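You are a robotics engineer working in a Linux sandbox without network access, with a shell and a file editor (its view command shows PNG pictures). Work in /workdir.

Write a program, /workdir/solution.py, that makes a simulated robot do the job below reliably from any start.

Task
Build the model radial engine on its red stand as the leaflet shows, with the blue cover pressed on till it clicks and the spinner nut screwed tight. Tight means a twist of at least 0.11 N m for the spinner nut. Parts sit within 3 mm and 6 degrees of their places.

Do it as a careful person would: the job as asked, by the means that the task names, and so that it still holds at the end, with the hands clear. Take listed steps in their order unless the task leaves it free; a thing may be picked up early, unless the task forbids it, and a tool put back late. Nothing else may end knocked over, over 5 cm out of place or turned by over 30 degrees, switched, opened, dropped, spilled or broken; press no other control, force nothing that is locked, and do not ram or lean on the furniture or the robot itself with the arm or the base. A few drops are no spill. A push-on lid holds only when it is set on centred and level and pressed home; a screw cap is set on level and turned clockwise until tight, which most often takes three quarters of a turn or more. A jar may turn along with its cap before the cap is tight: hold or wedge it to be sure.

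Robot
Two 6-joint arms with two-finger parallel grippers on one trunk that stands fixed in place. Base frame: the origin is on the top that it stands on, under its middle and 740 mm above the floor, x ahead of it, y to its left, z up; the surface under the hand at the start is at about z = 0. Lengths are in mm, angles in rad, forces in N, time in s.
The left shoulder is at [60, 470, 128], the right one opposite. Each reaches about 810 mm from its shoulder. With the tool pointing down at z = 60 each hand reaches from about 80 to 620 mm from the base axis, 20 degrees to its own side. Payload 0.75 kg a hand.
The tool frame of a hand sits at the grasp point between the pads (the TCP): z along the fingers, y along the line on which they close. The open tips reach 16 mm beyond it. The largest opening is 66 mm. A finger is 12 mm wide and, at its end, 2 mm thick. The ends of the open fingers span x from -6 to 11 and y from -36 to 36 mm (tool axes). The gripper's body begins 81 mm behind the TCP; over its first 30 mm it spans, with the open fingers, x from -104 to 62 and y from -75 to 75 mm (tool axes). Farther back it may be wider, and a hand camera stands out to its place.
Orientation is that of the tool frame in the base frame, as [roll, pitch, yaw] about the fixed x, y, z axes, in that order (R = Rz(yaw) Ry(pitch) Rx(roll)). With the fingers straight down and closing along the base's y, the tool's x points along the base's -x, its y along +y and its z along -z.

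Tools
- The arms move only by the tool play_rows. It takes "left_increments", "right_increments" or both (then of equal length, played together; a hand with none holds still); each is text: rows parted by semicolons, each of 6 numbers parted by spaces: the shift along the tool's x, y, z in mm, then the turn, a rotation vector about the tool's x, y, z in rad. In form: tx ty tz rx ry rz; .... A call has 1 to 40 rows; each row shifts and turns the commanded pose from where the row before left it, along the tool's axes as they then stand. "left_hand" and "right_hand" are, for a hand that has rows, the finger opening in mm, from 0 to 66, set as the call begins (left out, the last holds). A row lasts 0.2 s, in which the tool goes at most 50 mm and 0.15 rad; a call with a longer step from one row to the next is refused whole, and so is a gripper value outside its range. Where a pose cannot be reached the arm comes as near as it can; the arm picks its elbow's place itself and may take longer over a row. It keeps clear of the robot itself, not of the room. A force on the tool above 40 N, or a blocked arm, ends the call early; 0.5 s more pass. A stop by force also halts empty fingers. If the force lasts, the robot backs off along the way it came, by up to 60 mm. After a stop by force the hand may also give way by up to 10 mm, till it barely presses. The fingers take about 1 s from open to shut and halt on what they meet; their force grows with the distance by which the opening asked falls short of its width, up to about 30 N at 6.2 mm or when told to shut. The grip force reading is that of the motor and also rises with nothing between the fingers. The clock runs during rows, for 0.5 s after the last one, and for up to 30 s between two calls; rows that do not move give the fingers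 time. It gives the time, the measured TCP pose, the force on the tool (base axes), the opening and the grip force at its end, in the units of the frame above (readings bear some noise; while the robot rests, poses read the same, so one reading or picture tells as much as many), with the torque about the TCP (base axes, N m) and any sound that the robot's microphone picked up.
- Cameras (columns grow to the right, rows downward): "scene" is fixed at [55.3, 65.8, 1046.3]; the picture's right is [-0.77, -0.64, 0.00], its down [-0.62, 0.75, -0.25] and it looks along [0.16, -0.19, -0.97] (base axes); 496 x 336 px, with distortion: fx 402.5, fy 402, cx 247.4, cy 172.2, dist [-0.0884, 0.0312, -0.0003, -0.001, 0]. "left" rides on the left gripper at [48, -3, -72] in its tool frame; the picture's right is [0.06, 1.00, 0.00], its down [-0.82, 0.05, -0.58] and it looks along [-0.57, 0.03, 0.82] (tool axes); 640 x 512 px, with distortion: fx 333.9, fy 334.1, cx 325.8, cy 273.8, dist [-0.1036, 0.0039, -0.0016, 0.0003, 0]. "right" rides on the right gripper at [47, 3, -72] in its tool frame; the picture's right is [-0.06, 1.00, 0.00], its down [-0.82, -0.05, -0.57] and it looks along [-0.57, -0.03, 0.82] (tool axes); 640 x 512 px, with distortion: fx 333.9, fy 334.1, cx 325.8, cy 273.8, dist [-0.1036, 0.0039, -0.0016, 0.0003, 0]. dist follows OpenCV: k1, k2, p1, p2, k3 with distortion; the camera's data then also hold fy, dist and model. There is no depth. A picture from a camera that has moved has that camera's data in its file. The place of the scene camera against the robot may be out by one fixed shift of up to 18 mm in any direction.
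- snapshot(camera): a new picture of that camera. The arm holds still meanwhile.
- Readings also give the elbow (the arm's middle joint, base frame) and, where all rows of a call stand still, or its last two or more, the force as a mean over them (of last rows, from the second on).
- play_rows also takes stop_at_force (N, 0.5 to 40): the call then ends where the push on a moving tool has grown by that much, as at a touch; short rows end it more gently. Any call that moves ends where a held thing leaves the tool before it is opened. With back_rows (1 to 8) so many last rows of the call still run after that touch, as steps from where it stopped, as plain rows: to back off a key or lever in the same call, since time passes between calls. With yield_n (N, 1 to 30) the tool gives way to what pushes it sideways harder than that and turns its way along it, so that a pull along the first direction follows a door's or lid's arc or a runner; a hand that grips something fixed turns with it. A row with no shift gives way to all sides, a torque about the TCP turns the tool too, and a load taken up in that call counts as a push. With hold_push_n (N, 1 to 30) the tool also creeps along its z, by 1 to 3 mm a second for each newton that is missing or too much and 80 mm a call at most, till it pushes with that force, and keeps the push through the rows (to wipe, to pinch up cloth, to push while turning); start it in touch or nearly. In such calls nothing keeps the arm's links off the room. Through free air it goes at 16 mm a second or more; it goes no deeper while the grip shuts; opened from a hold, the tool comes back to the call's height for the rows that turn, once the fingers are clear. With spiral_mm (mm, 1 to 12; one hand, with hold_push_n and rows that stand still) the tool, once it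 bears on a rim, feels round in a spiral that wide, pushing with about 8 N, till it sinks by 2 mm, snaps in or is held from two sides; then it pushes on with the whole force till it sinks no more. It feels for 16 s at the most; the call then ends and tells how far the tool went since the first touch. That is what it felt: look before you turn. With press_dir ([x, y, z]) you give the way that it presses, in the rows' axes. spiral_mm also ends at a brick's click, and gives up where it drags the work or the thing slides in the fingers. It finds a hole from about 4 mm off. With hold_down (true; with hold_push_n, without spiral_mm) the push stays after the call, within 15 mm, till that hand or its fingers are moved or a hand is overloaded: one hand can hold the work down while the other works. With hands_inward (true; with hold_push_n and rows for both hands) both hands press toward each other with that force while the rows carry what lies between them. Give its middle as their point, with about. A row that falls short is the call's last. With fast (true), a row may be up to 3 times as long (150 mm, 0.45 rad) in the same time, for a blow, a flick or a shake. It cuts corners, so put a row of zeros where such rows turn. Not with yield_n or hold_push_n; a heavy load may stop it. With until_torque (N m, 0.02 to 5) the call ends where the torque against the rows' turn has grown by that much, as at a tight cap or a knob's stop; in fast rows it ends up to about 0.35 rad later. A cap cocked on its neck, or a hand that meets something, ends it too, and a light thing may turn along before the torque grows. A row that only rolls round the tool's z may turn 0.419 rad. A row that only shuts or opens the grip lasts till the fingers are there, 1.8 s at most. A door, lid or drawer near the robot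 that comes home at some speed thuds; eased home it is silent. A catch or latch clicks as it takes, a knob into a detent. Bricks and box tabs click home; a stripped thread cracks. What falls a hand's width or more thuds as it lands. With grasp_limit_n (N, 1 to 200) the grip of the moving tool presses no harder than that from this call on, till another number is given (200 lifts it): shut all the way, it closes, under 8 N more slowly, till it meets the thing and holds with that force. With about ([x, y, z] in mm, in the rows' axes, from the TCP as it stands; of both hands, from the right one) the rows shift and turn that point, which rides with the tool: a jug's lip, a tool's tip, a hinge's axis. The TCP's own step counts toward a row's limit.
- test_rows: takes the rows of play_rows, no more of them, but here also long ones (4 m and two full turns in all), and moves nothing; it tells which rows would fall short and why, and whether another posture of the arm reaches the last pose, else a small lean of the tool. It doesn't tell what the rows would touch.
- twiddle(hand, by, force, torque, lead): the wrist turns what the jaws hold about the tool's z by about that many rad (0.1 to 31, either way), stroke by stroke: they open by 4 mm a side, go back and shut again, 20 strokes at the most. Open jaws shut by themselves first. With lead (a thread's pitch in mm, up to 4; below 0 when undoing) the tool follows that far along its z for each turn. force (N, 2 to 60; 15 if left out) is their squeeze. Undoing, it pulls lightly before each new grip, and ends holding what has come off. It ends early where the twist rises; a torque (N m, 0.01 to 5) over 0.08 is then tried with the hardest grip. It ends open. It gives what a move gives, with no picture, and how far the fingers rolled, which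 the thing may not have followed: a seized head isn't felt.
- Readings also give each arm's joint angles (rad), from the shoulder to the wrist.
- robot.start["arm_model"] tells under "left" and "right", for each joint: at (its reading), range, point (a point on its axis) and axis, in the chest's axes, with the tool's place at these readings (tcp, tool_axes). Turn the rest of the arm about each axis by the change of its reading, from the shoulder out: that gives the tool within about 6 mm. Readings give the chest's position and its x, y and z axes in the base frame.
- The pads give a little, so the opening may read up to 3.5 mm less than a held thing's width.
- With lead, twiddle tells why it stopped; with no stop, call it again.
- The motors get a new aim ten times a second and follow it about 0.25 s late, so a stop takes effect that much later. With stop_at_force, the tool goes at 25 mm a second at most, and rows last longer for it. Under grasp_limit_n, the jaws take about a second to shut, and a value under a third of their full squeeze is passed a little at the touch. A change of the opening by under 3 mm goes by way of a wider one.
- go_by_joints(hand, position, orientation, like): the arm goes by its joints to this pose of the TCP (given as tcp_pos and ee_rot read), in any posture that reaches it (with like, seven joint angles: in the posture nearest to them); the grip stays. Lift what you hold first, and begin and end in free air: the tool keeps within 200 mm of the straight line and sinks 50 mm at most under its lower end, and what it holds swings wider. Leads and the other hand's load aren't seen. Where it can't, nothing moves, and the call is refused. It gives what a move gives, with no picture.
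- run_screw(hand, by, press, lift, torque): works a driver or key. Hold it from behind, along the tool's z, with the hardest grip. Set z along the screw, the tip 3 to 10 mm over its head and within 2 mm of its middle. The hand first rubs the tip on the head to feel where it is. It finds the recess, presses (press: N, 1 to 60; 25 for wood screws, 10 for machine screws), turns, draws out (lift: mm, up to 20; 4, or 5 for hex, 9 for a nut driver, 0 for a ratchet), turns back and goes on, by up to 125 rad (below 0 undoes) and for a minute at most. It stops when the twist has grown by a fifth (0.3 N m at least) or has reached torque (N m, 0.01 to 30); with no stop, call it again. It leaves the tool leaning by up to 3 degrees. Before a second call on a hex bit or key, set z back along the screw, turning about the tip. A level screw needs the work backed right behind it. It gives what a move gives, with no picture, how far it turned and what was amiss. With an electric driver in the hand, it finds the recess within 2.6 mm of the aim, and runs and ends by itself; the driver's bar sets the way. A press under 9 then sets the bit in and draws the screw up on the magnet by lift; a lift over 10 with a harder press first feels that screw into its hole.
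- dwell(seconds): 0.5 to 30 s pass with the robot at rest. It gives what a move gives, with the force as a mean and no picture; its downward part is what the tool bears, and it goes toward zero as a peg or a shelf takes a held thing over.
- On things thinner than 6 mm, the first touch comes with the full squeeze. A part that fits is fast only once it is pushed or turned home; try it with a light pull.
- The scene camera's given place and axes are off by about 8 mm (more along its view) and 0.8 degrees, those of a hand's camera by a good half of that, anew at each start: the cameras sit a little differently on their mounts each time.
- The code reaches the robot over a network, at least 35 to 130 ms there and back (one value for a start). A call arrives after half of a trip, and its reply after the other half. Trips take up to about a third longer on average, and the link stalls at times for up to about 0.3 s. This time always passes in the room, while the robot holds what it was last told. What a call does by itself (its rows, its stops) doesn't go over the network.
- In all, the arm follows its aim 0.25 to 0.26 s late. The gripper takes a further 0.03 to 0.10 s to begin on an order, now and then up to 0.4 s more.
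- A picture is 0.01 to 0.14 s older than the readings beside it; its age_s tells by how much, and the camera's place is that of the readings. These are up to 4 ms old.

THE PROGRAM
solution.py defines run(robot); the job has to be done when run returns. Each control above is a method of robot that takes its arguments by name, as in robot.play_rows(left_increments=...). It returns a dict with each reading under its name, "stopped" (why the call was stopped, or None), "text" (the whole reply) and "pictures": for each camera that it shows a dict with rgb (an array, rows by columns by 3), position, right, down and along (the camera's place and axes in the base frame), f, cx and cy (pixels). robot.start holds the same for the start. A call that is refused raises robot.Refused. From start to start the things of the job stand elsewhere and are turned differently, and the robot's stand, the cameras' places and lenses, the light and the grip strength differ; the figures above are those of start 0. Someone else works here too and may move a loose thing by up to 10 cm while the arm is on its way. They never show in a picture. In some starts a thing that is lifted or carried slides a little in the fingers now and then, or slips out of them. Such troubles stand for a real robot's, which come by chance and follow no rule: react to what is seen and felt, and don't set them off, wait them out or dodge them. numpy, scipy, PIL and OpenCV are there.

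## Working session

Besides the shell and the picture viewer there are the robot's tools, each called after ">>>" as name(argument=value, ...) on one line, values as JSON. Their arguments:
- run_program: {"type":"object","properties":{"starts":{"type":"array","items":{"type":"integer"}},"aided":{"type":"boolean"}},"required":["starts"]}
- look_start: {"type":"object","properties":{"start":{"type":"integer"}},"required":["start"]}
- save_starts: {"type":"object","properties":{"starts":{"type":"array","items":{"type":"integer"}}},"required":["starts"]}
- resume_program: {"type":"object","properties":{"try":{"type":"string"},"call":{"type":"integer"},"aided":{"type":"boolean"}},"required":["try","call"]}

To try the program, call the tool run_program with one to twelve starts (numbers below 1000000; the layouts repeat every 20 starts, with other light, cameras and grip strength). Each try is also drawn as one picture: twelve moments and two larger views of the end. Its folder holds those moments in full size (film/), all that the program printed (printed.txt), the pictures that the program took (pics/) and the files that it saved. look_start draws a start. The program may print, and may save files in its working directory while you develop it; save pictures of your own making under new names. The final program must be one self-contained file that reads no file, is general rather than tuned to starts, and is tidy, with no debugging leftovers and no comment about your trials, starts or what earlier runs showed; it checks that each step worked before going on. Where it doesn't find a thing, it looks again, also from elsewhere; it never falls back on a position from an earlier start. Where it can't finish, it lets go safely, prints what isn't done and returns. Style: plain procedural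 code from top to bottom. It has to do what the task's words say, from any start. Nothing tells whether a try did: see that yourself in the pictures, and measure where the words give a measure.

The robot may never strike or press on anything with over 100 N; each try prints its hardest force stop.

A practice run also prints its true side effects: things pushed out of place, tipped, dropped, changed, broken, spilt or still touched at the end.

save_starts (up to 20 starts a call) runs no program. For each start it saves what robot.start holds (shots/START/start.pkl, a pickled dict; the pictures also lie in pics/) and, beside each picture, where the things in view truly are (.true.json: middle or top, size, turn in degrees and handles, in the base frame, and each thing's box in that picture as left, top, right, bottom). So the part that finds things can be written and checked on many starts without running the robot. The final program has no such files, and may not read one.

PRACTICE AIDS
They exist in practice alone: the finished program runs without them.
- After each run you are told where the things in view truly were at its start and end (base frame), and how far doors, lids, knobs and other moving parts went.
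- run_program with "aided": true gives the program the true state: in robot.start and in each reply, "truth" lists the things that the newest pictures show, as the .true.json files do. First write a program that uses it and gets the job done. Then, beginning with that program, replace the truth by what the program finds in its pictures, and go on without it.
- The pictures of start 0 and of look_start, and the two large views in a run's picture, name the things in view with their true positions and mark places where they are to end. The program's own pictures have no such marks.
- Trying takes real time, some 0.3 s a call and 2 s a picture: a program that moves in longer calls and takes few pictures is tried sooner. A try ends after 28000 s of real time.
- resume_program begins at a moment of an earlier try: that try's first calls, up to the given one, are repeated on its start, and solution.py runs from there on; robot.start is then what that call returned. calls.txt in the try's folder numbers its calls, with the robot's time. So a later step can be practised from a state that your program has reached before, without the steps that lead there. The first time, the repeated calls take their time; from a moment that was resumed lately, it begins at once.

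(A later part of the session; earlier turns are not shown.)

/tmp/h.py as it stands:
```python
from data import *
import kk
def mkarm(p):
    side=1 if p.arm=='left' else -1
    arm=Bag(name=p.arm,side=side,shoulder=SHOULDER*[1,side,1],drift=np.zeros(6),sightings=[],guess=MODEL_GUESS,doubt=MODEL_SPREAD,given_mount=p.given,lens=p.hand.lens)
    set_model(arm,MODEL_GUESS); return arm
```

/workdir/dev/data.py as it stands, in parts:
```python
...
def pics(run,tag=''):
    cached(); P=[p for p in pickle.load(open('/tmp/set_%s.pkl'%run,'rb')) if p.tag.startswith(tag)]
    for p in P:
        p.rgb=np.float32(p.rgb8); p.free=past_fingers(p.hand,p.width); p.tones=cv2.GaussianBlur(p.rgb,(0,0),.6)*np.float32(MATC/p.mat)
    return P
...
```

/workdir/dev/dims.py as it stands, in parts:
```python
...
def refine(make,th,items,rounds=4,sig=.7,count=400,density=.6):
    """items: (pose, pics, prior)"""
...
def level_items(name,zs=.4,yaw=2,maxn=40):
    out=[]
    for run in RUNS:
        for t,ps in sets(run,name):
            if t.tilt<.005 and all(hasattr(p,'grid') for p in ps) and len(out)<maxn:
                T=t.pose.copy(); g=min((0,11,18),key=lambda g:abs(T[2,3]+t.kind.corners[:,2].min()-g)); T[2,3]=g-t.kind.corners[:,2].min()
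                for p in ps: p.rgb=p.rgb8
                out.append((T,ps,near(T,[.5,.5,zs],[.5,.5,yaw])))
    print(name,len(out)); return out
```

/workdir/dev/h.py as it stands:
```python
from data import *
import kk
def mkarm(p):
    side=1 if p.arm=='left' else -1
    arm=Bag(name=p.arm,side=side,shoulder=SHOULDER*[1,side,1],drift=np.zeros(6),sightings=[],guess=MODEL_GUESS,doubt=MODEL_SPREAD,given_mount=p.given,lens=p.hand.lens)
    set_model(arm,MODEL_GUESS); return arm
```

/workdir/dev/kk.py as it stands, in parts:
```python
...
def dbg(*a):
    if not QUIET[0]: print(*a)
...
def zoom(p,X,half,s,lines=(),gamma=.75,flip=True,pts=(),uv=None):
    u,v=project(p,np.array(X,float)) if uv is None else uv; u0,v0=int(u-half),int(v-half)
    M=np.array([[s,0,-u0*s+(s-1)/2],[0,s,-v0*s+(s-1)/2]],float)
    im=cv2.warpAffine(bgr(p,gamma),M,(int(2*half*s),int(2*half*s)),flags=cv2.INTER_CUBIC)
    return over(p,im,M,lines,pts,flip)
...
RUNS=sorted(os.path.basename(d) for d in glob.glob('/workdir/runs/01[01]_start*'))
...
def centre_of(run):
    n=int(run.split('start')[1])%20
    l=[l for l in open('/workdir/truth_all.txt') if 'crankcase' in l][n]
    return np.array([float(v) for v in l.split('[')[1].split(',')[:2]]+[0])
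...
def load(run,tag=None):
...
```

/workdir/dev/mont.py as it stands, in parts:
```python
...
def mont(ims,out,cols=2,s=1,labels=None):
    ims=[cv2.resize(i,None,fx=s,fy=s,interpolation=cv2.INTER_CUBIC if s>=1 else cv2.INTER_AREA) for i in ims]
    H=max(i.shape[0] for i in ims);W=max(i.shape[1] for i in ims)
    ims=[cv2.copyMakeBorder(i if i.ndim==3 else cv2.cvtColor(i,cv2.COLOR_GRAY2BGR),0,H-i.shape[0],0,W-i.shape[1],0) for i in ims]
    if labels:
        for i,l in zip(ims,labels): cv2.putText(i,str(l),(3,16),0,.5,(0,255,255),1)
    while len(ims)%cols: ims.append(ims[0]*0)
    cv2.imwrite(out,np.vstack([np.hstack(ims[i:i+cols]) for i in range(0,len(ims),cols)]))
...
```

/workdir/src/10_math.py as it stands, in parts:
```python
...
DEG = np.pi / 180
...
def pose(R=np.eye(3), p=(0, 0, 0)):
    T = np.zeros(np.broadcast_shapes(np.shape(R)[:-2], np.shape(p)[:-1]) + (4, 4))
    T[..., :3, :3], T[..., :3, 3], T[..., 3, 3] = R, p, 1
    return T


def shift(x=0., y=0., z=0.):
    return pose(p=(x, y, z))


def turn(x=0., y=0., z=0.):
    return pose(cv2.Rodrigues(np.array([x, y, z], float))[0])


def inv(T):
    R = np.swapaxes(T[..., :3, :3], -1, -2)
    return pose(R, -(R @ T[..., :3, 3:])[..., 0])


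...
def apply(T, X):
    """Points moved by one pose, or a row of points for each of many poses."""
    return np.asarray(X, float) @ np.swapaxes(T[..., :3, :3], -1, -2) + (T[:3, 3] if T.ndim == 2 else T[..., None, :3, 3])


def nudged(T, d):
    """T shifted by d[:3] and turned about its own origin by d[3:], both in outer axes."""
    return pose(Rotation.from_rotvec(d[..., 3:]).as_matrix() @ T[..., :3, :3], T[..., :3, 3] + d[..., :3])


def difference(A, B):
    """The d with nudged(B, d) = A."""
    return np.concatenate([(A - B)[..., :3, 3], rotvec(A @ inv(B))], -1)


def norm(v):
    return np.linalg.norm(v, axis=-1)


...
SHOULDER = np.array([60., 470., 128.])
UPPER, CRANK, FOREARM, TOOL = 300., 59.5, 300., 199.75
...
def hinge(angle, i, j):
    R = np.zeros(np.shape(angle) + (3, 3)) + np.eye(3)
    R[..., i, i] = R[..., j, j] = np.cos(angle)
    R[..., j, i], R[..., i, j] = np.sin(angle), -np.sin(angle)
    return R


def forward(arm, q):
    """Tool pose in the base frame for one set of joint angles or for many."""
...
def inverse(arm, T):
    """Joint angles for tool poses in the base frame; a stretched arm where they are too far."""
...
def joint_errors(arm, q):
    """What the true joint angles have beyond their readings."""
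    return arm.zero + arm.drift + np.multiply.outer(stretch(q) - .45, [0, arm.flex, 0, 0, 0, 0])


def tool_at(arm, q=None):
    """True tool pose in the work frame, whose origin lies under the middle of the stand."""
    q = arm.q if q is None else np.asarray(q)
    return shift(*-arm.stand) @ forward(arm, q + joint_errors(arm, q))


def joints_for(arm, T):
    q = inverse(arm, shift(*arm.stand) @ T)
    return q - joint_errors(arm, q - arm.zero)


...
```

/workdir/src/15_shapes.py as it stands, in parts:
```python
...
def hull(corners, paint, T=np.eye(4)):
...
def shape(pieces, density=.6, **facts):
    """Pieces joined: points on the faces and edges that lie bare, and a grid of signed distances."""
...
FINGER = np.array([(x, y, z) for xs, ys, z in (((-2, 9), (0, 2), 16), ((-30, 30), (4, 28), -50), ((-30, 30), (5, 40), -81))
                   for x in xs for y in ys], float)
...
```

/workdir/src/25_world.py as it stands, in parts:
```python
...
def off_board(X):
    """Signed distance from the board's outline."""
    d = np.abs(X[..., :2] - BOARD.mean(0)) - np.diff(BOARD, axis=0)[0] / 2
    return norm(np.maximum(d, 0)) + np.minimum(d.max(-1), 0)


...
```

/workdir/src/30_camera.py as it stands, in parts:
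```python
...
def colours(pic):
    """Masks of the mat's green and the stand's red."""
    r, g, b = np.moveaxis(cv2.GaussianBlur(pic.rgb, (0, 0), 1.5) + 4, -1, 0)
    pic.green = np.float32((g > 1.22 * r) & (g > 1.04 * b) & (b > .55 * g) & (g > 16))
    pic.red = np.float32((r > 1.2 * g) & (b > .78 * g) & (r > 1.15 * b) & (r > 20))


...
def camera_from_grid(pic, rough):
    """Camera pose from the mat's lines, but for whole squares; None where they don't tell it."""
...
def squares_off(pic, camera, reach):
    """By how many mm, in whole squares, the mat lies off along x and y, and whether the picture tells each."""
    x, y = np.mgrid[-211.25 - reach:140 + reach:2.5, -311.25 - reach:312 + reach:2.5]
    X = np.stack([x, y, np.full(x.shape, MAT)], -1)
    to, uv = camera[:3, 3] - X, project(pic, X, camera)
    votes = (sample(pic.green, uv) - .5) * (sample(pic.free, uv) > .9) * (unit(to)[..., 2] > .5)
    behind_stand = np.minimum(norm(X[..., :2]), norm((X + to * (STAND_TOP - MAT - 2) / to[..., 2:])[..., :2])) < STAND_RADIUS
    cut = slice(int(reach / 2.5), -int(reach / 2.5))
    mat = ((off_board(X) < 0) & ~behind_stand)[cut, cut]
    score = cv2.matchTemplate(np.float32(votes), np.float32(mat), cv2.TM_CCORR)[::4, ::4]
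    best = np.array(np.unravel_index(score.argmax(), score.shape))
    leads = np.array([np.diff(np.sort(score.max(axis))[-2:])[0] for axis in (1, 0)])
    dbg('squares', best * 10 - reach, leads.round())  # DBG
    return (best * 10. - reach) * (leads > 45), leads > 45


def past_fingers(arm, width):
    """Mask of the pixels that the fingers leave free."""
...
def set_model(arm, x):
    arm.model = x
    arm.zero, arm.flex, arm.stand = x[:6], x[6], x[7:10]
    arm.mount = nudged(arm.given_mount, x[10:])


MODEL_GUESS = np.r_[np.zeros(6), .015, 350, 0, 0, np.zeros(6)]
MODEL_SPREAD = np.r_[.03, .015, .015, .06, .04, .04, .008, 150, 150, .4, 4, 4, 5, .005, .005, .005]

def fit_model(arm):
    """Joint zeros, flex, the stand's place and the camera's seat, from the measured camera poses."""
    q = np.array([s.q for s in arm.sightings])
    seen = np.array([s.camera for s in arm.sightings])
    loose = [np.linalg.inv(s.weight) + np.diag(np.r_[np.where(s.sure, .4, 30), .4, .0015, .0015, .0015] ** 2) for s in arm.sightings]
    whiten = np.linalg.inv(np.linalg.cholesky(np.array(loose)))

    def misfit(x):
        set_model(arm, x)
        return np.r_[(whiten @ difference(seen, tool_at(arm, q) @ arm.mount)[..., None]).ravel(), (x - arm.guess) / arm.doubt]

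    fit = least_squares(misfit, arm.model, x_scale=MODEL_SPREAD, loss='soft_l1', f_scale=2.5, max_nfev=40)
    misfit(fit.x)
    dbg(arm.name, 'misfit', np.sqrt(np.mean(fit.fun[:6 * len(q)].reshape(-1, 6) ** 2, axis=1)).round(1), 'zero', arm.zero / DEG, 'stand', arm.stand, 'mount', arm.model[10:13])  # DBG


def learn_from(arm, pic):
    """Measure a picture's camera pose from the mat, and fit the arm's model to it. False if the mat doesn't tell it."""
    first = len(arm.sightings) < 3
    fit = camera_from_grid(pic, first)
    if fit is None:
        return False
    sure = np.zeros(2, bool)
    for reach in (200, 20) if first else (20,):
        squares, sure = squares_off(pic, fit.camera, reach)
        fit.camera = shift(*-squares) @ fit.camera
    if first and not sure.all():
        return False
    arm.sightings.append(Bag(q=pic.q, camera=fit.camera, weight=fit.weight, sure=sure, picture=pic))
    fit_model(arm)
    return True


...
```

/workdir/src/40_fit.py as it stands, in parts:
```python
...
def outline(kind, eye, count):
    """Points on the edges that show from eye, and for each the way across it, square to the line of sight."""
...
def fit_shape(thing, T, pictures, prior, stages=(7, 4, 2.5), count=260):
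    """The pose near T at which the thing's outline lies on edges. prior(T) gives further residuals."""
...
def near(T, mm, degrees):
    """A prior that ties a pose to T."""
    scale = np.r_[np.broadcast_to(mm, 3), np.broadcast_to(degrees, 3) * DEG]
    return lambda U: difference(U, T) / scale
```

```bash
cd /workdir; cat > /tmp/g.py <<'E'
exec(open('/workdir/dev/h.py').read())
kk.dbg=lambda *a: None
D=pickle.load(open('/workdir/dev/sight.pkl','rb'))
def fk(arm,q,x):
    q=q+joint_errors(arm,q)
    q=q+np.c_[0*q[:,0],0*q[:,0],x['ef']*np.sin(q[:,1]+q[:,2]),0*q[:,:3]]
    q=q.T
    Rx=lambda a:turn(x=a)[:3,:3]
    R=turn(x['bx'],x['by'])[:3,:3]@hinge(q[0],0,1)@Rx(x['t1'])@hinge(q[1],2,0)
    p=arm.shoulder+R@[CRANK,x['ly'],UPPER+x['lu']]
    R=R@Rx(x['t2'])@hinge(q[2],2,0); p=p+R[...,2]*(FOREARM+x['lf'])
    R=R@hinge(q[3],0,1)@Rx(x['t4'])@hinge(q[4],2,0)@Rx(x['t5'])@hinge(q[5],0,1)
    return shift(*-arm.stand)@pose(R,p+R[...,2]*TOOL)
SIG=dict(ef=.02,bx=.01,by=.01,t1=.01,t2=.01,t4=.01,t5=.01,ly=3,lu=3,lf=3,f=.01,cx=.01,cy=.01)
def fitx(d,names,show=False):
    side=1 if d.name=='left' else -1
    arm=Bag(shoulder=SHOULDER*[1,side,1],drift=np.zeros(6),given_mount=d.given)
    q=np.array([s.q for s in d.s]); seen=np.array([s.camera for s in d.s])
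    loose=[np.linalg.inv(s.weight)+np.diag(np.r_[np.where(s.sure,.3,30),.3,.001,.001,.001]**2) for s in d.s]
    W=np.linalg.inv(np.linalg.cholesky(np.array(loose))); sx=np.array([SIG[n] for n in names])
    def mis(x,raw=False):
        set_model(arm,x[:16]); e=dict.fromkeys(SIG,0.); e.update(zip(names,x[16:])); T=fk(arm,q,e)@arm.mount
        T[:,2,3]+=e['f']*(T[:,2,3]-11)
        if raw: return difference(seen,T)
        return np.r_[(W@difference(seen,T)[...,None]).ravel(),(x[:16]-MODEL_GUESS)/MODEL_SPREAD,x[16:]/sx]
    f=least_squares(mis,np.r_[d.model,np.zeros(len(sx))],x_scale=np.r_[MODEL_SPREAD,sx],loss='cauchy',f_scale=2.5)
    if show: print(np.c_[mis(f.x,True)*[1,1,1,57,57,57],q,seen[:,2,3]].round(1))
    return np.median(np.sqrt(np.mean(f.fun[:6*len(q)].reshape(-1,6)**2,1))),f.x[16:]
for k,d in D.items():
    s='%s %s %.2f'%(k[0][9:],k[1][0],fitx(d,[])[0])
    for names in (['ef'],['bx','by'],['t1','t2','t4','t5'],['ly','lu','lf'],['f']):
        r,x=fitx(d,names); s+=' | %.2f %s'%(r,(x*(1 if names[0]=='ly' else 1e3)).round(1))
    print(s)
fitx(D['011_start29','right'],[],True)
E
./py /tmp/g.py
```

```text
20 l 1.47 | 1.29 [-15.1] | 0.66 [-0.7  7.8] | 1.17 [-5.6 -1.  -1.9  0.3] | 1.36 [0.9 0.7 2. ] | 1.52 [3.]
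20 r 0.69 | 0.72 [-4.4] | 0.61 [0.9 2.2] | 0.64 [1.7 0.4 0.3 0.1] | 0.74 [-0.4  0.3  1.1] | 0.62 [3.]
23 l 1.13 | 1.18 [3.4] | 0.65 [-0.6 -5.9] | 0.98 [ 4.4 -0.   1.1  0.6] | 1.02 [-1.   1.2  0.5] | 1.13 [2.1]
23 r 1.36 | 1.35 [-9.8] | 0.79 [-2.9 -6.1] | 0.96 [-6.6 -0.4 -0.1 -1.9] | 1.22 [1.6 0.6 1.5] | 1.36 [0.]
21 l 1.43 | 1.37 [-16.] | 0.70 [-3.9  4.6] | 1.05 [-5.7 -0.3 -1.1 -0.2] | 1.30 [0.9 0.3 1.5] | 1.37 [3.9]
21 r 0.77 | 0.73 [-7.3] | 0.78 [ 0.5 -0.1] | 0.75 [-0.9  1.4  0.9  1.5] | 0.64 [0.2 0.5 1.6] | 0.71 [3.6]
22 l 0.93 | 0.91 [-5.] | 0.73 [-4.2 -3.2] | 0.92 [ 0.5 -0.5 -0.5  0.6] | 0.72 [-0.4  0.6  1.4] | 0.87 [4.9]
22 r 1.53 | 1.54 [-2.8] | 0.75 [ 0.5 -7.8] | 1.39 [-4.8 -0.5 -2.  -0.7] | 1.44 [1.3 0.9 0.8] | 1.42 [4.1]
24 l 1.11 | 1.03 [-7.2] | 0.83 [ 1. -4.] | 0.94 [ 5.3 -0.8  0.3  0.5] | 0.79 [-1.4  1.1  1.5] | 1.01 [6.]
24 r 1.07 | 0.86 [-14.5] | 0.58 [1.9 3.4] | 0.98 [ 4.2 -0.   1.2  1.2] | 0.84 [-0.9  0.5  1.4] | 1.03 [3.3]
25 l 1.05 | 0.80 [-9.1] | 0.86 [-3.6 -6.5] | 0.93 [ 4.2 -1.6 -0.1 -0.1] | 0.71 [-0.6  1.5  1.4] | 0.90 [6.5]
29 l 1.48 | 1.40 [-7.5] | 0.82 [-3.6  4.6] | 1.22 [-5.5 -0.2 -1.   0.2] | 1.42 [0.8 1.  1. ] | 1.42 [4.5]
29 r 1.92 | 2.02 [6.7] | 0.88 [  1.5 -16.7] | 1.61 [-10.3   1.1   1.2   0.7] | 1.77 [1.8 0.8 1.9] | 1.89 [8.5]
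32 l 1.11 | 1.05 [-6.5] | 0.78 [-5.3 -7. ] | 1.09 [ 1.6 -0.3 -0.9  0.1] | 0.92 [-0.9  1.   1.2] | 1.03 [6.6]
32 r 1.27 | 1.16 [-9.] | 0.55 [-2.5 -5. ] | 0.96 [-5.4  0.5 -0.6 -0.7] | 1.12 [1.2 0.1 1.2] | 1.32 [1.1]
33 l 0.69 | 0.65 [-3.9] | 0.67 [-0.1  0.2] | 0.70 [ 0.1 -0.2  0.6  0.3] | 0.54 [0.2 1.2 1. ] | 0.68 [4.5]
33 r 0.73 | 0.73 [-4.4] | 0.61 [-0.4 -2.2] | 0.68 [-1.2  0.7  1.   0.6] | 0.70 [0.7 0.6 1.5] | 0.73 [3.1]
35 l 0.90 | 0.91 [-6.] | 0.74 [-4.2 -3.4] | 0.82 [ 2.4 -0.8 -0.1  0.1] | 0.84 [-0.8  0.5  0.9] | 0.85 [4.6]
35 r 1.02 | 0.92 [-14.4] | 0.67 [2.5 3.8] | 0.89 [ 4.5 -0.1 -0.4  0.1] | 0.91 [-1.3  0.7  1. ] | 1.01 [1.]
36 l 0.81 | 0.78 [-4.9] | 0.76 [3.6 2.4] | 0.82 [1.1 0.2 0.9 1.2] | 0.57 [-0.7  1.2  1.6] | 0.77 [5.8]
36 r 1.56 | 1.55 [-1.] | 0.61 [-3.7  9.9] | 1.25 [ 3.8  1.3 -0.1  1. ] | 1.53 [-0.3  0.6  0.5] | 1.56 [-0.9]
38 l 0.78 | 0.75 [-4.5] | 0.65 [-4.  -4.9] | 0.74 [0.8 1.  1.2 0. ] | 0.77 [-0.8  1.2  1.1] | 0.77 [5.2]
38 r 0.90 | 0.86 [-6.6] | 0.79 [ 3.7 -2.1] | 0.89 [-0.7  0.9  0.2  0.2] | 0.63 [0.5 0.4 1.8] | 0.92 [4.8]
[[ -0.3   0.2   0.7  -0.3  -0.    0.1   0.7  -0.1   1.8   0.4   1.1  -0.1 253.9]
 [ -1.    0.6  -1.8  -0.7  -0.3  -0.1   1.3   0.3   1.4  -0.5   1.3   0.4 250.7]
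 [ -0.7   0.6   1.6  -0.1  -0.    0.2   0.7   0.5   0.8   0.5   1.6   1.2 321.1]
 [  1.4  -0.7   2.4   0.6   0.1   0.2   0.   -0.4   2.1   0.4   1.4   1.7 310.8]
 [ -2.4   0.9  -0.9  -0.3  -0.3   0.    1.   -0.3   1.9   0.2   1.1   2.7 310.4]
 [  0.1   0.    1.5   0.1   0.1   0.    0.7   0.3   1.2  -0.4   1.5   2.8 278.5]
 [ -2.7  -0.2  -6.6  -0.7  -0.8   0.    1.9  -0.1   1.7  -0.4   1.4   2.7 270.7]
 [ -0.4  -0.2   0.2  -0.2  -0.2  -0.1   0.8   0.    2.   -0.3   0.8   2.8 199.2]
 [  1.3  -0.3   2.7   0.1   0.1  -0.1   0.4   0.4   1.6   0.5   1.3   0.6 160.2]
 [ -0.1   0.4   0.6  -0.   -0.1  -0.1   0.6  -0.2   2.3   0.6   0.8   2.6 200.2]
 [  0.5   0.    0.9   0.1  -0.1  -0.1   0.5   0.    2.3   0.7   0.8   2.  146.6]
 [ -0.7  -0.8  -0.9  -0.3  -0.3  -0.2   1.1   0.2   1.8  -0.3   1.5   1.9 147.8]
 [ -0.    0.3  -0.4  -0.4   0.    0.    1.    0.5   1.3   0.3   1.6   0.9 214.3]
 [  0.4  -0.2  -0.3  -0.1   0.   -0.1   0.9   0.4   1.6   0.5   1.3   1.7 146.2]
 [ -0.3   0.   -0.6  -0.3  -0.   -0.1   0.9   0.2   1.8   0.4   1.5   1.4 179.1]
 [ -0.9   0.5  -0.5  -0.1  -0.2  -0.1   0.8  -0.2   2.2   0.6   0.8   2.5 204.2]
 [  0.2  -0.2  -1.8  -0.3  -0.2  -0.2   0.9  -0.1   2.4   0.6   0.4   1.6 143.4]
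 [  0.1   0.5  -0.2  -0.1  -0.1   0.    0.9   0.6   1.1   0.2   1.1   2.6 216.5]
 [ -0.3   0.3   1.1   0.   -0.2   0.    0.8   0.6   1.    0.5   1.3   2.4 211.2]
 [  0.7   0.1   0.5  -0.1   0.1   0.1   0.8   0.7   1.    0.4   1.1   1.5 209.2]]
```

```bash
cd /workdir; python3 - <<'E'
s=open('/tmp/g.py').read()
s=s[:s.index('for k,d in D.items():')]+'''
for names in (['bx','by'],['bx','by','ef'],['bx','by','f'],['bx','by','lu','lf'],['bx','by','ef','lu','lf'],['bx','by','ef','f'],list(SIG)[:-2]):
    R=[fitx(d,names) for d in D.values()]
    x=np.array([r[1] for r in R])*[1 if n[0]=='l' else 1e3 for n in names]
    print(names,'%.2f'%np.mean([r[0] for r in R]),x.mean(0).round(1),x.std(0).round(1))
'''
open('/tmp/g.py','w').write(s)
E
./py /tmp/g.py
```

```text
['bx', 'by'] 0.72 [-1.  -1.6] [2.7 5.8]
['bx', 'by', 'ef'] 0.70 [-1.  -1.6 -5.8] [2.6 5.8 1.5]
['bx', 'by', 'f'] 0.69 [-1.  -1.4  3.8] [2.5 5.8 1.5]
['bx', 'by', 'lu', 'lf'] 0.61 [-1.1 -1.7  0.8  1.2] [2.7 5.8 0.3 0.3]
['bx', 'by', 'ef', 'lu', 'lf'] 0.60 [-1.1 -1.7 -0.9  0.8  1.2] [2.6 5.8 1.5 0.3 0.3]
['bx', 'by', 'ef', 'f'] 0.68 [-1.  -1.4 -3.1  3.1] [2.5 5.8 2.1 1.8]
['ef', 'bx', 'by', 't1', 't2', 't4', 't5', 'ly', 'lu', 'lf', 'f'] 0.58 [-0.4 -1.1 -1.6  0.3  0.2  0.1  0.3 -0.1  0.8  1.1  0.6] [1.8 2.7 5.8 0.7 0.6 0.5 0.5 0.4 0.3 0.4 1.9]
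```

```bash
cd /workdir; python3 - <<'E'
s=open('src/10_math.py').read()
s=s.replace("return shift(*-arm.stand) @ forward(arm, q + joint_errors(arm, q))","return arm.base @ forward(arm, q + joint_errors(arm, q))")
s=s.replace("q = inverse(arm, shift(*arm.stand) @ T)","q = inverse(arm, inv(arm.base) @ T)")
open('src/10_math.py','w').write(s)
s=open('src/30_camera.py').read()
s=s.replace("""    arm.mount = nudged(arm.given_mount, x[10:])
""","""    arm.mount = nudged(arm.given_mount, x[10:16])
    arm.base = shift(*arm.shoulder - arm.stand) @ turn(*x[16:]) @ shift(*-arm.shoulder)
""")
s=s.replace("350, 0, 0, np.zeros(6)]","350, 0, 0, np.zeros(8)]").replace("150, 150, .4, 4, 4, 5, .005, .005, .005]","150, 150, .6, 4, 4, 5, .005, .005, .005, .004, .007]")
s=s.replace("""    dbg('squares', best * 10 - reach, leads.round())  # DBG
    return (best * 10. - reach) * (leads > 45), leads > 45
""","""    squares = (best * 10. - reach) * (leads > 10)
    stray = np.sum((votes > 0) & (off_board(X - np.r_[squares, 0]) > 4)) / (np.sum(votes > 0) + 1)
    dbg('squares', squares, leads.round(), round(stray, 3))  # DBG
    return squares, leads * (stray < .008) - (stray >= .008)
""")
s=s.replace('''"""By how many mm, in whole squares, the mat lies off along x and y, and whether the picture tells each."""''','''"""By how many mm, in whole squares, the mat lies off along x and y, and how plainly; below 0 if it fits nowhere."""''')
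s=s.replace("""    if fit is None:
        return False
    sure = np.zeros(2, bool)
    for reach in (200, 20) if first else (20,):
        squares, sure = squares_off(pic, fit.camera, reach)
        fit.camera = shift(*-squares) @ fit.camera
    if first and not sure.all():
        return False
    arm.sightings.append(Bag(q=pic.q, camera=fit.camera, weight=fit.weight, sure=sure, picture=pic))
""","""    if fit is None or fit.share < .75:
        return False
    for reach in (200, 20) if first else (20,):
        squares, leads = squares_off(pic, fit.camera, reach)
        fit.camera = shift(*-squares) @ fit.camera
    if leads.min() < 10 * first:
        return False
    arm.sightings.append(Bag(q=pic.q, camera=fit.camera, weight=fit.weight, sure=leads > 45))
""")
s=s.replace("loss='soft_l1', f_scale=2.5, max_nfev=40","loss='soft_l1', f_scale=2., max_nfev=40")
open('src/30_camera.py','w').write(s)
E
cat > /tmp/g.py <<'E'
exec(open('/workdir/dev/h.py').read())
out={}
for run in RUNS:
    P=pics(run); C=centre_of(run)
    for name in ('left','right'):
        ps=[p for p in P if p.arm==name and p.tag!='jitter']
        if not ps: continue
        arm=mkarm(ps[0]); log=[]; ok=''
        kk.dbg=lambda *a: log.append(a)
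        for p in ps:
            if p.tag!='survey' and ok and ok[-1] in '+-': m0=arm.model.copy(); a=[a for a in log if a[0]==name][-1]; ok+='|'
            colours(p); p.camera=tool_at(arm,p.q)@arm.mount; p.free=past_fingers(arm,p.width); ok+=('-+' if p.tag=='survey' else 'x.')[learn_from(arm,p)]
        print(run[9:],name[0],ok,a[2],(arm.stand-C).round(1),m0[10:13].round(1),(arm.model-m0)[10:13].round(1),max(a[3] for a in log if a[0]=='squares'))
        out[run,name]=(m0,arm.model)
pickle.dump(out,open('/workdir/dev/models.pkl','wb'))
E
./py /tmp/g.py
```

```text
20 l +++++++|............x.... [0.6 0.6 1.  0.6 0.4 0.4 0.7] [ 2.5 -2.  -0.6] [ 4.4 -1.9 -0.4] [ 0.3 -0.2  0.7] 0.014
20 r ++++++|.......x......... [0.4 0.4 0.6 0.3 0.5 0.6] [-4.4  2.8  0.1] [-1.7 -0.7  2.4] [-0.1 -0.3  0.6] 0.0
23 l +++++++|................. [0.5 0.8 1.  0.9 0.3 1.1 0.4] [ 1.8 -1.7 -2.3] [-6.3  2.5  0.4] [-0.5 -0.3  1.8] 0.0
23 r ++++++++|................. [0.8 0.9 0.6 0.6 0.5 0.5 0.6 0.8] [ 8.3 -2.9  0.6] [ 2.9 -2.6 -3.4] [ 0.   0.4 -0.2] 0.0
21 l ++++++|...x.........x..... [0.5 0.3 0.4 0.5 1.  0.9] [-3.6 -3.  -0.1] [-6.6  2.5  3.4] [-0.  -0.4  0.2] 0.011
21 r +++++++|............... [0.7 0.6 0.7 0.8 0.5 0.7 0.7] [ 1.8 -0.3  0.2] [-4.5  5.6 -3.8] [-0.1 -0.   0.3] 0.0
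22 l +++++++|.........x......... [1.  0.7 0.8 0.5 0.5 1.  0.3] [-0.6 -3.2 -0.9] [ 0.3 -0.9 -1.9] [-0.1  0.1  0.7] 0.001
22 r +++++++|............... [0.5 0.3 0.4 0.8 0.4 0.9 0.8] [-0.1 -2.2 -0.5] [ 1.7 -1.1 -6.8] [-0.2 -0.1  0.2] 0.0
24 l +++++++|.x..x............ [0.3 0.5 0.6 0.9 0.5 1.2 0.3] [-9.4 -2.4 -2.4] [ 4.   3.3 -8.2] [ 0.3 -0.2  0.7] 0.011
24 r +++++++|.......x......... [0.6 0.5 0.5 0.2 0.8 0.5 0.8] [ 4.5 -0.8  0.7] [ 3.6 -2.3 -9.9] [ 0.3  0.2 -0. ] 0.0
25 l +++++++|....... [0.4 0.6 1.2 1.  0.6 0.5 1. ] [ 1.1 -2.8 -1.1] [2.1 0.4 1.5] [-0.1 -0.2  1.1] 0.0
29 l +++++++|...........x...x... [0.7 0.7 0.8 0.9 0.9 0.8 0.4] [ 1.7 -2.5 -1.7] [ 2.2 -3.3 -6.4] [-0.6 -0.3  1. ] 0.0
29 r +++++++|.........x..... [0.3 0.4 0.5 0.5 0.8 0.7 0.5] [ 0.4  1.  -0.8] [ 3.3  0.5 -3.6] [-0.1 -0.   0.7] 0.0
32 l +++++++|................... [0.5 0.6 0.6 0.9 0.6 0.9 1.2] [ 0.4 -4.2 -1.3] [ 5.6 -0.3  2.3] [-0.3 -0.3  0.9] 0.0
32 r ++--+++|............... [0.3 0.7 0.6 0.6 0.5] [-1.3 -2.8  0.4] [-8.7 -0.8  5.3] [-0.3  0.1 -0.5] 0.0
33 l ++++++-+|.......x........... [0.5 0.3 0.4 1.  0.9 0.8 0.4] [ 0.7 -0.6 -1. ] [-6.2  6.7  7.7] [0.1 0.4 0.7] 0.0
33 r +++++++|............... [0.7 0.7 0.8 0.6 0.5 0.8 0.4] [ 3.5 -3.5  1.5] [-0.5  0.2  0.3] [ 0.3 -0.3  0.2] 0.0
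35 l +++++++|................... [0.5 0.8 0.5 0.3 0.6 0.7 0.5] [ 3.  -2.7 -2. ] [-1.5  1.7  5.5] [-0.5  0.1  0.9] 0.001
35 r +++++++|............... [0.6 0.4 0.4 0.7 0.9 0.6 0.8] [-1.9 -0.3 -0.2] [ 7.2 -3.5 -0.5] [-0.4 -0.2  0.2] 0.0
36 l +++++++|.............x... [0.4 0.7 0.3 0.5 0.7 0.3 0.8] [-7.9  0.7 -1.9] [-0.3  0.3  3.9] [-0.1  0.1  0.7] 0.0
36 r ++++++++|.....x........... [0.6 0.5 0.7 0.7 0.5 0.5 0.8 0.3] [ 2.4 -4.3  0.8] [-2.1  2.  -3. ] [-0.1 -0.2  0.1] 0.0
38 l ++++-++|.....x.......x... [0.3 0.8 0.7 0.8 1.1 1.2] [-1.7 -2.2 -1.1] [-3.7  5.7  3.3] [-0.2 -0.2  0.7] 0.002
38 r +++++++|.....x........... [0.6 0.5 0.2 0.5 0.5 0.8 0.6] [-3.   2.4  0.3] [-0.2 -2.2  4.5] [ 0.1 -0.4  0.4] 0.021
```

```bash
cd /workdir; sed -i 's/150, 150, .6, 4, 4, 5/150, 150, 1.5, 4, 4, 5/' src/30_camera.py; cat > dev/recal.py <<'E'
exec(open('/workdir/dev/h.py').read())
kk.dbg=lambda *a: None
for run in RUNS:
    P=pickle.load(open('/tmp/set_%s.pkl'%run,'rb'))
    for name in ('left','right'):
        ps=[p for p in P if p.arm==name]
        if not ps: continue
        arm=mkarm(ps[0])
        for p in ps:
            if p.tag=='jitter' or p.tag=='engine': continue
            p.rgb=np.float32(p.rgb8); colours(p); p.camera=tool_at(arm,p.q)@arm.mount; p.free=past_fingers(arm,p.width); learn_from(arm,p); del p.rgb,p.green,p.red,p.free
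        for p in ps:
            p.rgb=np.float32(p.rgb8); colours(p); p.camera=tool_at(arm,p.q)@arm.mount; p.mount=p.hand.mount=arm.mount; p.model=arm.model; p.stand=arm.stand
            fit=camera_from_grid(p,False); p.on_grid=False; p.tool=tool_at(arm,p.q)
            if fit:
                d=difference(fit.camera,p.camera); d=np.linalg.solve(fit.weight+np.diag(1/np.array([1,1,1,.004,.004,.004])**2),fit.weight@d)
                if norm(d[:3])<4.5 and norm(d[3:])<1.5*DEG: p.camera=nudged(p.camera,d); p.on_grid=True
            del p.rgb,p.green,p.red
    pickle.dump(P,open('/tmp/set_%s.pkl'%run,'wb'))
E
./py recal.py; sed -i "s/hasattr(p,'grid')/p.on_grid/" dev/dims.py
cat > /tmp/g.py <<'E'
from data import *
ims=[]
for run in RUNS[:6]:
    P=pics(run,'survey')
    for name in ('left','right'):
        ps=[p for p in P if p.arm==name]
        if not ps: continue
        p=Bag(**vars(ps[0])); p.rgb=np.median([q.rgb for q in ps],0); p.camera=p.mount
        for s in (-1,1):
            F=(FINGER+[0,33,0])*[1,s,1]
            L=[np.linspace(F[i],F[j],9) for i,j in ((0,1),(1,3),(3,2),(2,0),(0,4),(1,5),(2,6),(3,7))]
            ims.append(zoom(p,[4,33*s,8],30,4,L,gamma=.6))
mont(ims,'/workdir/v/a.png',8,1)
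E
./py /tmp/g.py
```

```text
(no output)
```

View /workdir/v/a.png

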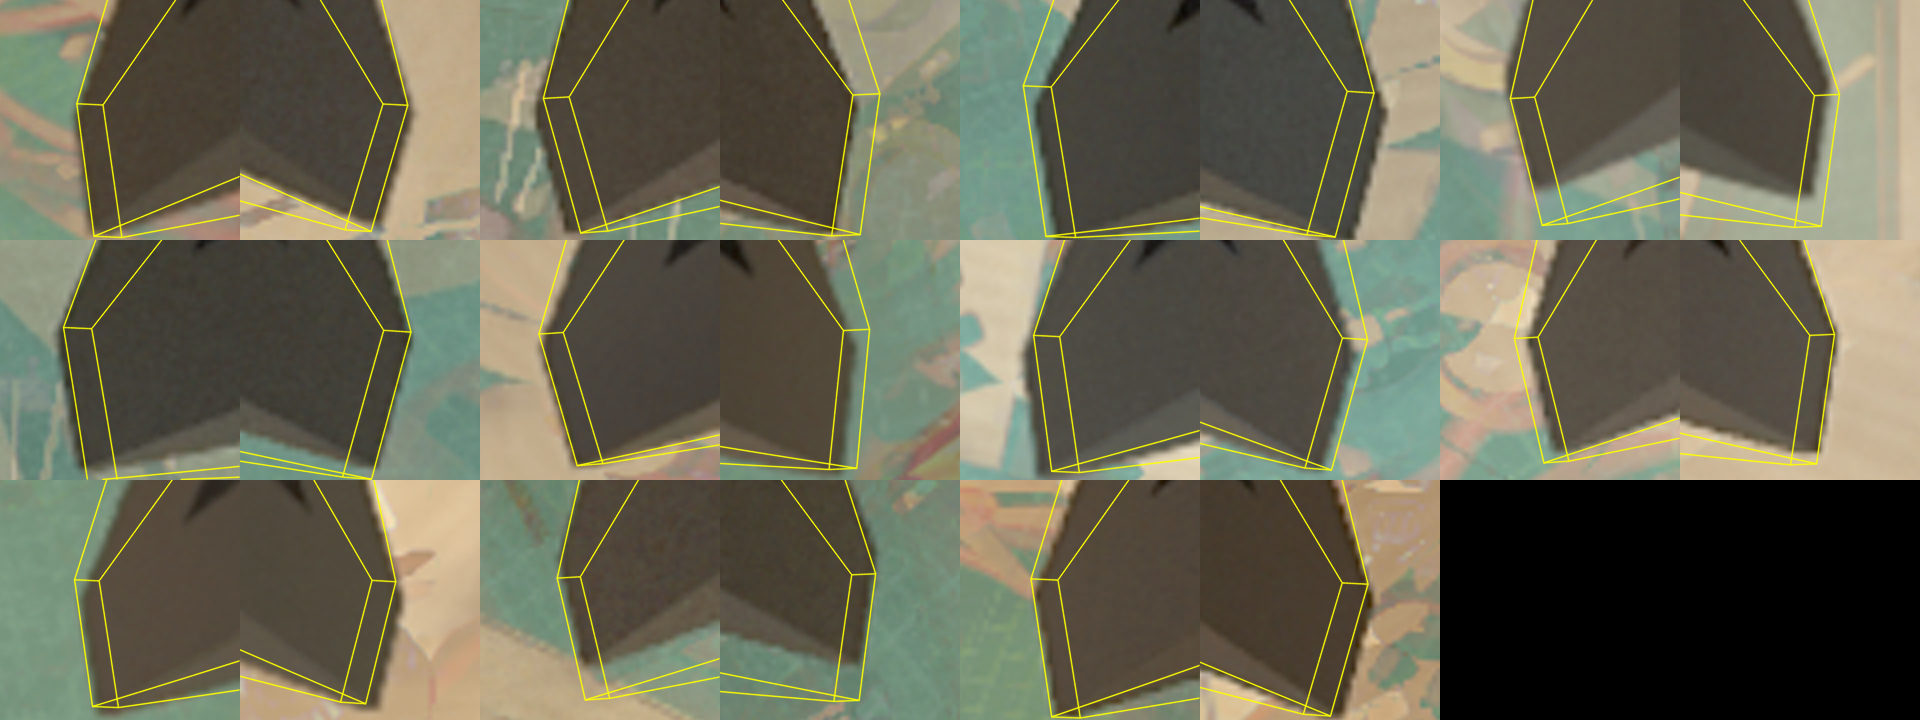

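```bash
cd /workdir; cat > /tmp/g.py <<'E'
from dims import *
items=[]
for run in RUNS:
    P=pics(run,'survey')
    for name in ('left','right'):
        ps=[p for p in P if p.arm==name]
        if not ps: continue
        p=Bag(**vars(ps[0])); p.tones=np.mean([q.tones for q in ps],0); p.camera=p.mount; p.free=np.ones((512,640),'f4'); p.rgb=p.tones
        items.append((np.eye(4),[p],near(np.eye(4),[.7,.5,1.5],.25)))
def make(p): return [hull([(p.xa,(33+p.y0)*s,16),(p.xb,(33+p.y0)*s,16),(p.xa,(35)*s,16),(p.xb,(35)*s,16),(p.xc,(33+p.y1)*s,-9),(p.xd,(33+p.y1)*s,-9),(p.xc,(33+p.y3)*s,-9),(p.xd,(33+p.y3)*s,-9)],'black') for s in (-1,1)]
th0=dict(xa=-1.5,xb=9,xc=-12,xd=17,y0=0,y1=1.5,y3=12)
k=Bag(kind=shape(make(Bag(**th0))),held=False)
items=[(fit_shape(k,T,ps,pr,(12,7,4)).pose,ps,pr) for T,ps,pr in items]
th,poses=refine(make,th0,items,rounds=6,sig=1.5)
print(np.array([difference(T,np.eye(4)) for T in poses]).T[:3].round(1))
mont([zoom(it[1][0],[4,33*s,0],55,3,pts=[apply(T,outline(th.kind,apply(inv(T),it[1][0].camera[:3,3]),300)[0])],gamma=.6) for it,T in list(zip(items,poses))[:6] for s in (-1,1)],'/workdir/v/a.png',6,1)
E
./py /tmp/g.py
```

```text
match 0.188 mean [-0.09 -0.02  0.31  0.02 -0.01 -0.01] sd [0.13 0.1  0.37 0.05 0.03 0.07]
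match 0.301 mean [-0.25 -0.01  1.3   0.04  0.07 -0.01] sd [0.55 0.41 0.52 0.12 0.11 0.13]
xa=-1.45(0.23), xb=8.24(0.19), xc=-11.14(0.31), xd=16.74(0.20), y0=-0.02(0.11), y1=2.77(0.17), y3=13.15(0.22)
[[-0.2  0.7  0.5 -1.6 -0.7  1.1  0.5  0.1  0.5 -2.   0.2  0.7 -1.7  0.8  0.2  0.4 -0.8 -0.1  1.4  0.5 -1.  -0.4  1.3]
 [-0.1  1.2 -0.9  0.5  0.2  0.7  0.8 -0.6 -0.6 -0.2 -0.3  0.3 -0.8  0.9 -1.2  0.3 -1.4  0.9 -1.  -0.7 -0.2  0.2  0.5]
 [ 1.8 -0.7  1.1 -1.1  0.9 -1.1  0.5 -0.9  1.2 -0.7  1.2  0.8 -0.4  2.3 -0.7  1.2 -0.6  1.1 -0.   0.9 -1.   0.9 -0.8]]
```

View /workdir/v/a.png

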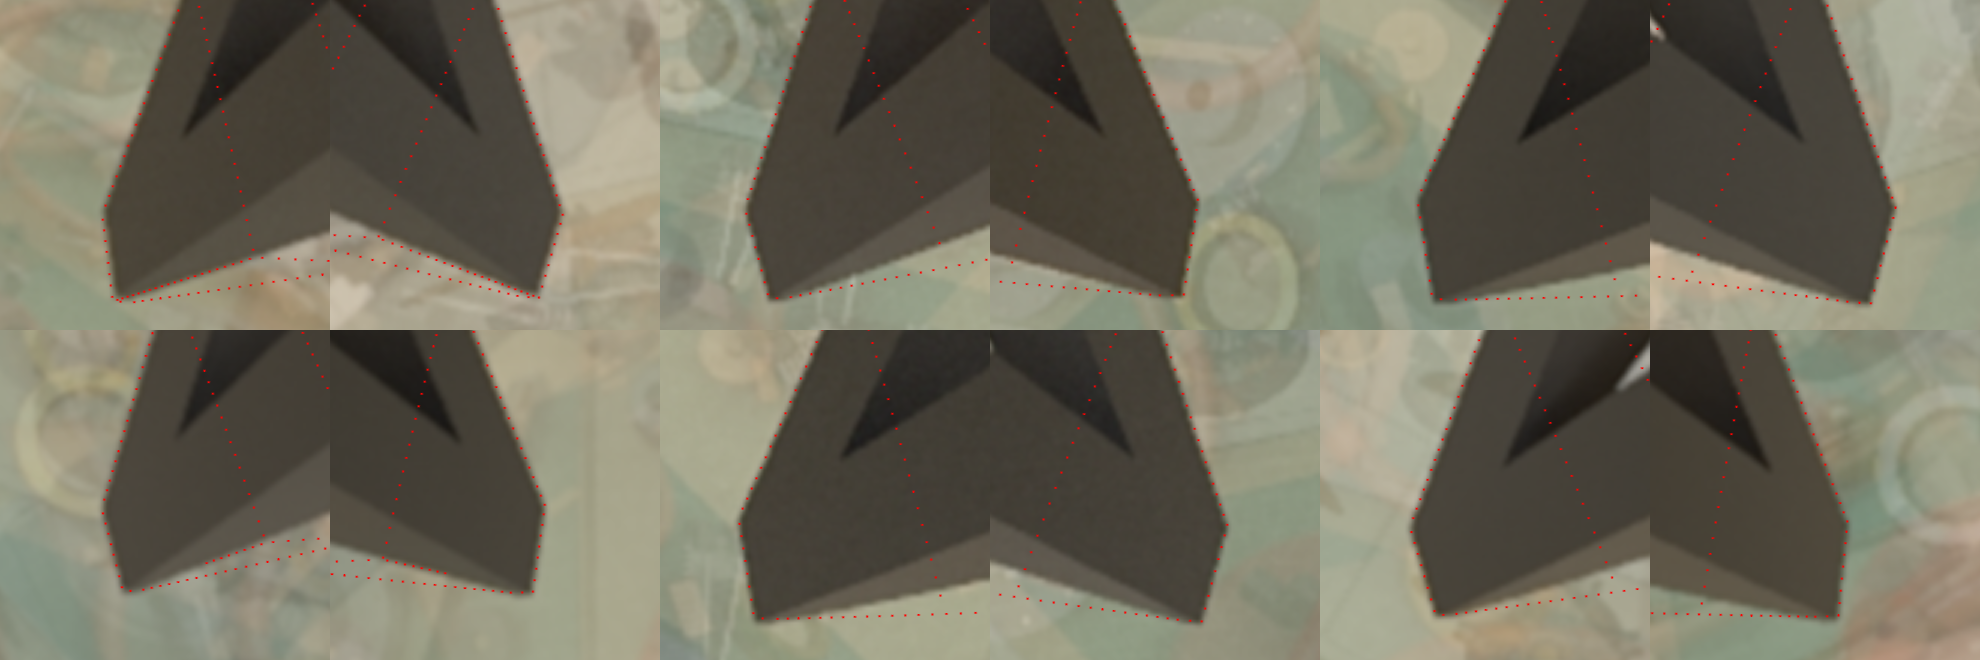

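```bash
cd /workdir; sed -i 's/th0=dict.*/th0=dict(xa=-1.5,xb=8.3,xc=-11.1,xd=13,y0=0,y1=2.5,y3=9)/; s/rounds=6/rounds=8/' /tmp/g.py; ./py /tmp/g.py
```

```text
match 0.378 mean [-0.02  0.   -0.18  0.   -0.02  0.  ] sd [0.02 0.01 0.08 0.02 0.02 0.04]
match 0.456 mean [-0.32  0.02  0.16  0.   -0.01  0.03] sd [0.03 0.03 0.1  0.05 0.11 0.07]
xa=-1.80(0.21), xb=8.25(0.17), xc=-9.14(0.27), xd=13.59(0.19), y0=0.20(0.09), y1=1.76(0.14), y3=11.39(0.19)
[[-0.5  0.8  0.5 -1.6 -0.6  1.2  0.6  0.2  0.6 -2.   0.1  0.8 -1.8  0.5  0.1  0.4 -0.7 -0.   1.1  0.5 -1.  -0.4  1.3]
 [-0.1  1.3 -0.9  0.6  0.2  0.7  0.8 -0.6 -0.6 -0.2 -0.4  0.3 -0.7  0.8 -1.2  0.3 -1.4  1.  -1.  -0.7 -0.1  0.2  0.6]
 [ 1.7 -0.2  1.6 -0.6  1.6 -0.3  1.2 -0.4  1.8 -0.3  1.3  1.5  0.1  2.  -0.2  1.6  0.2  1.7 -0.2  1.3 -0.5  1.4 -0.3]]
```

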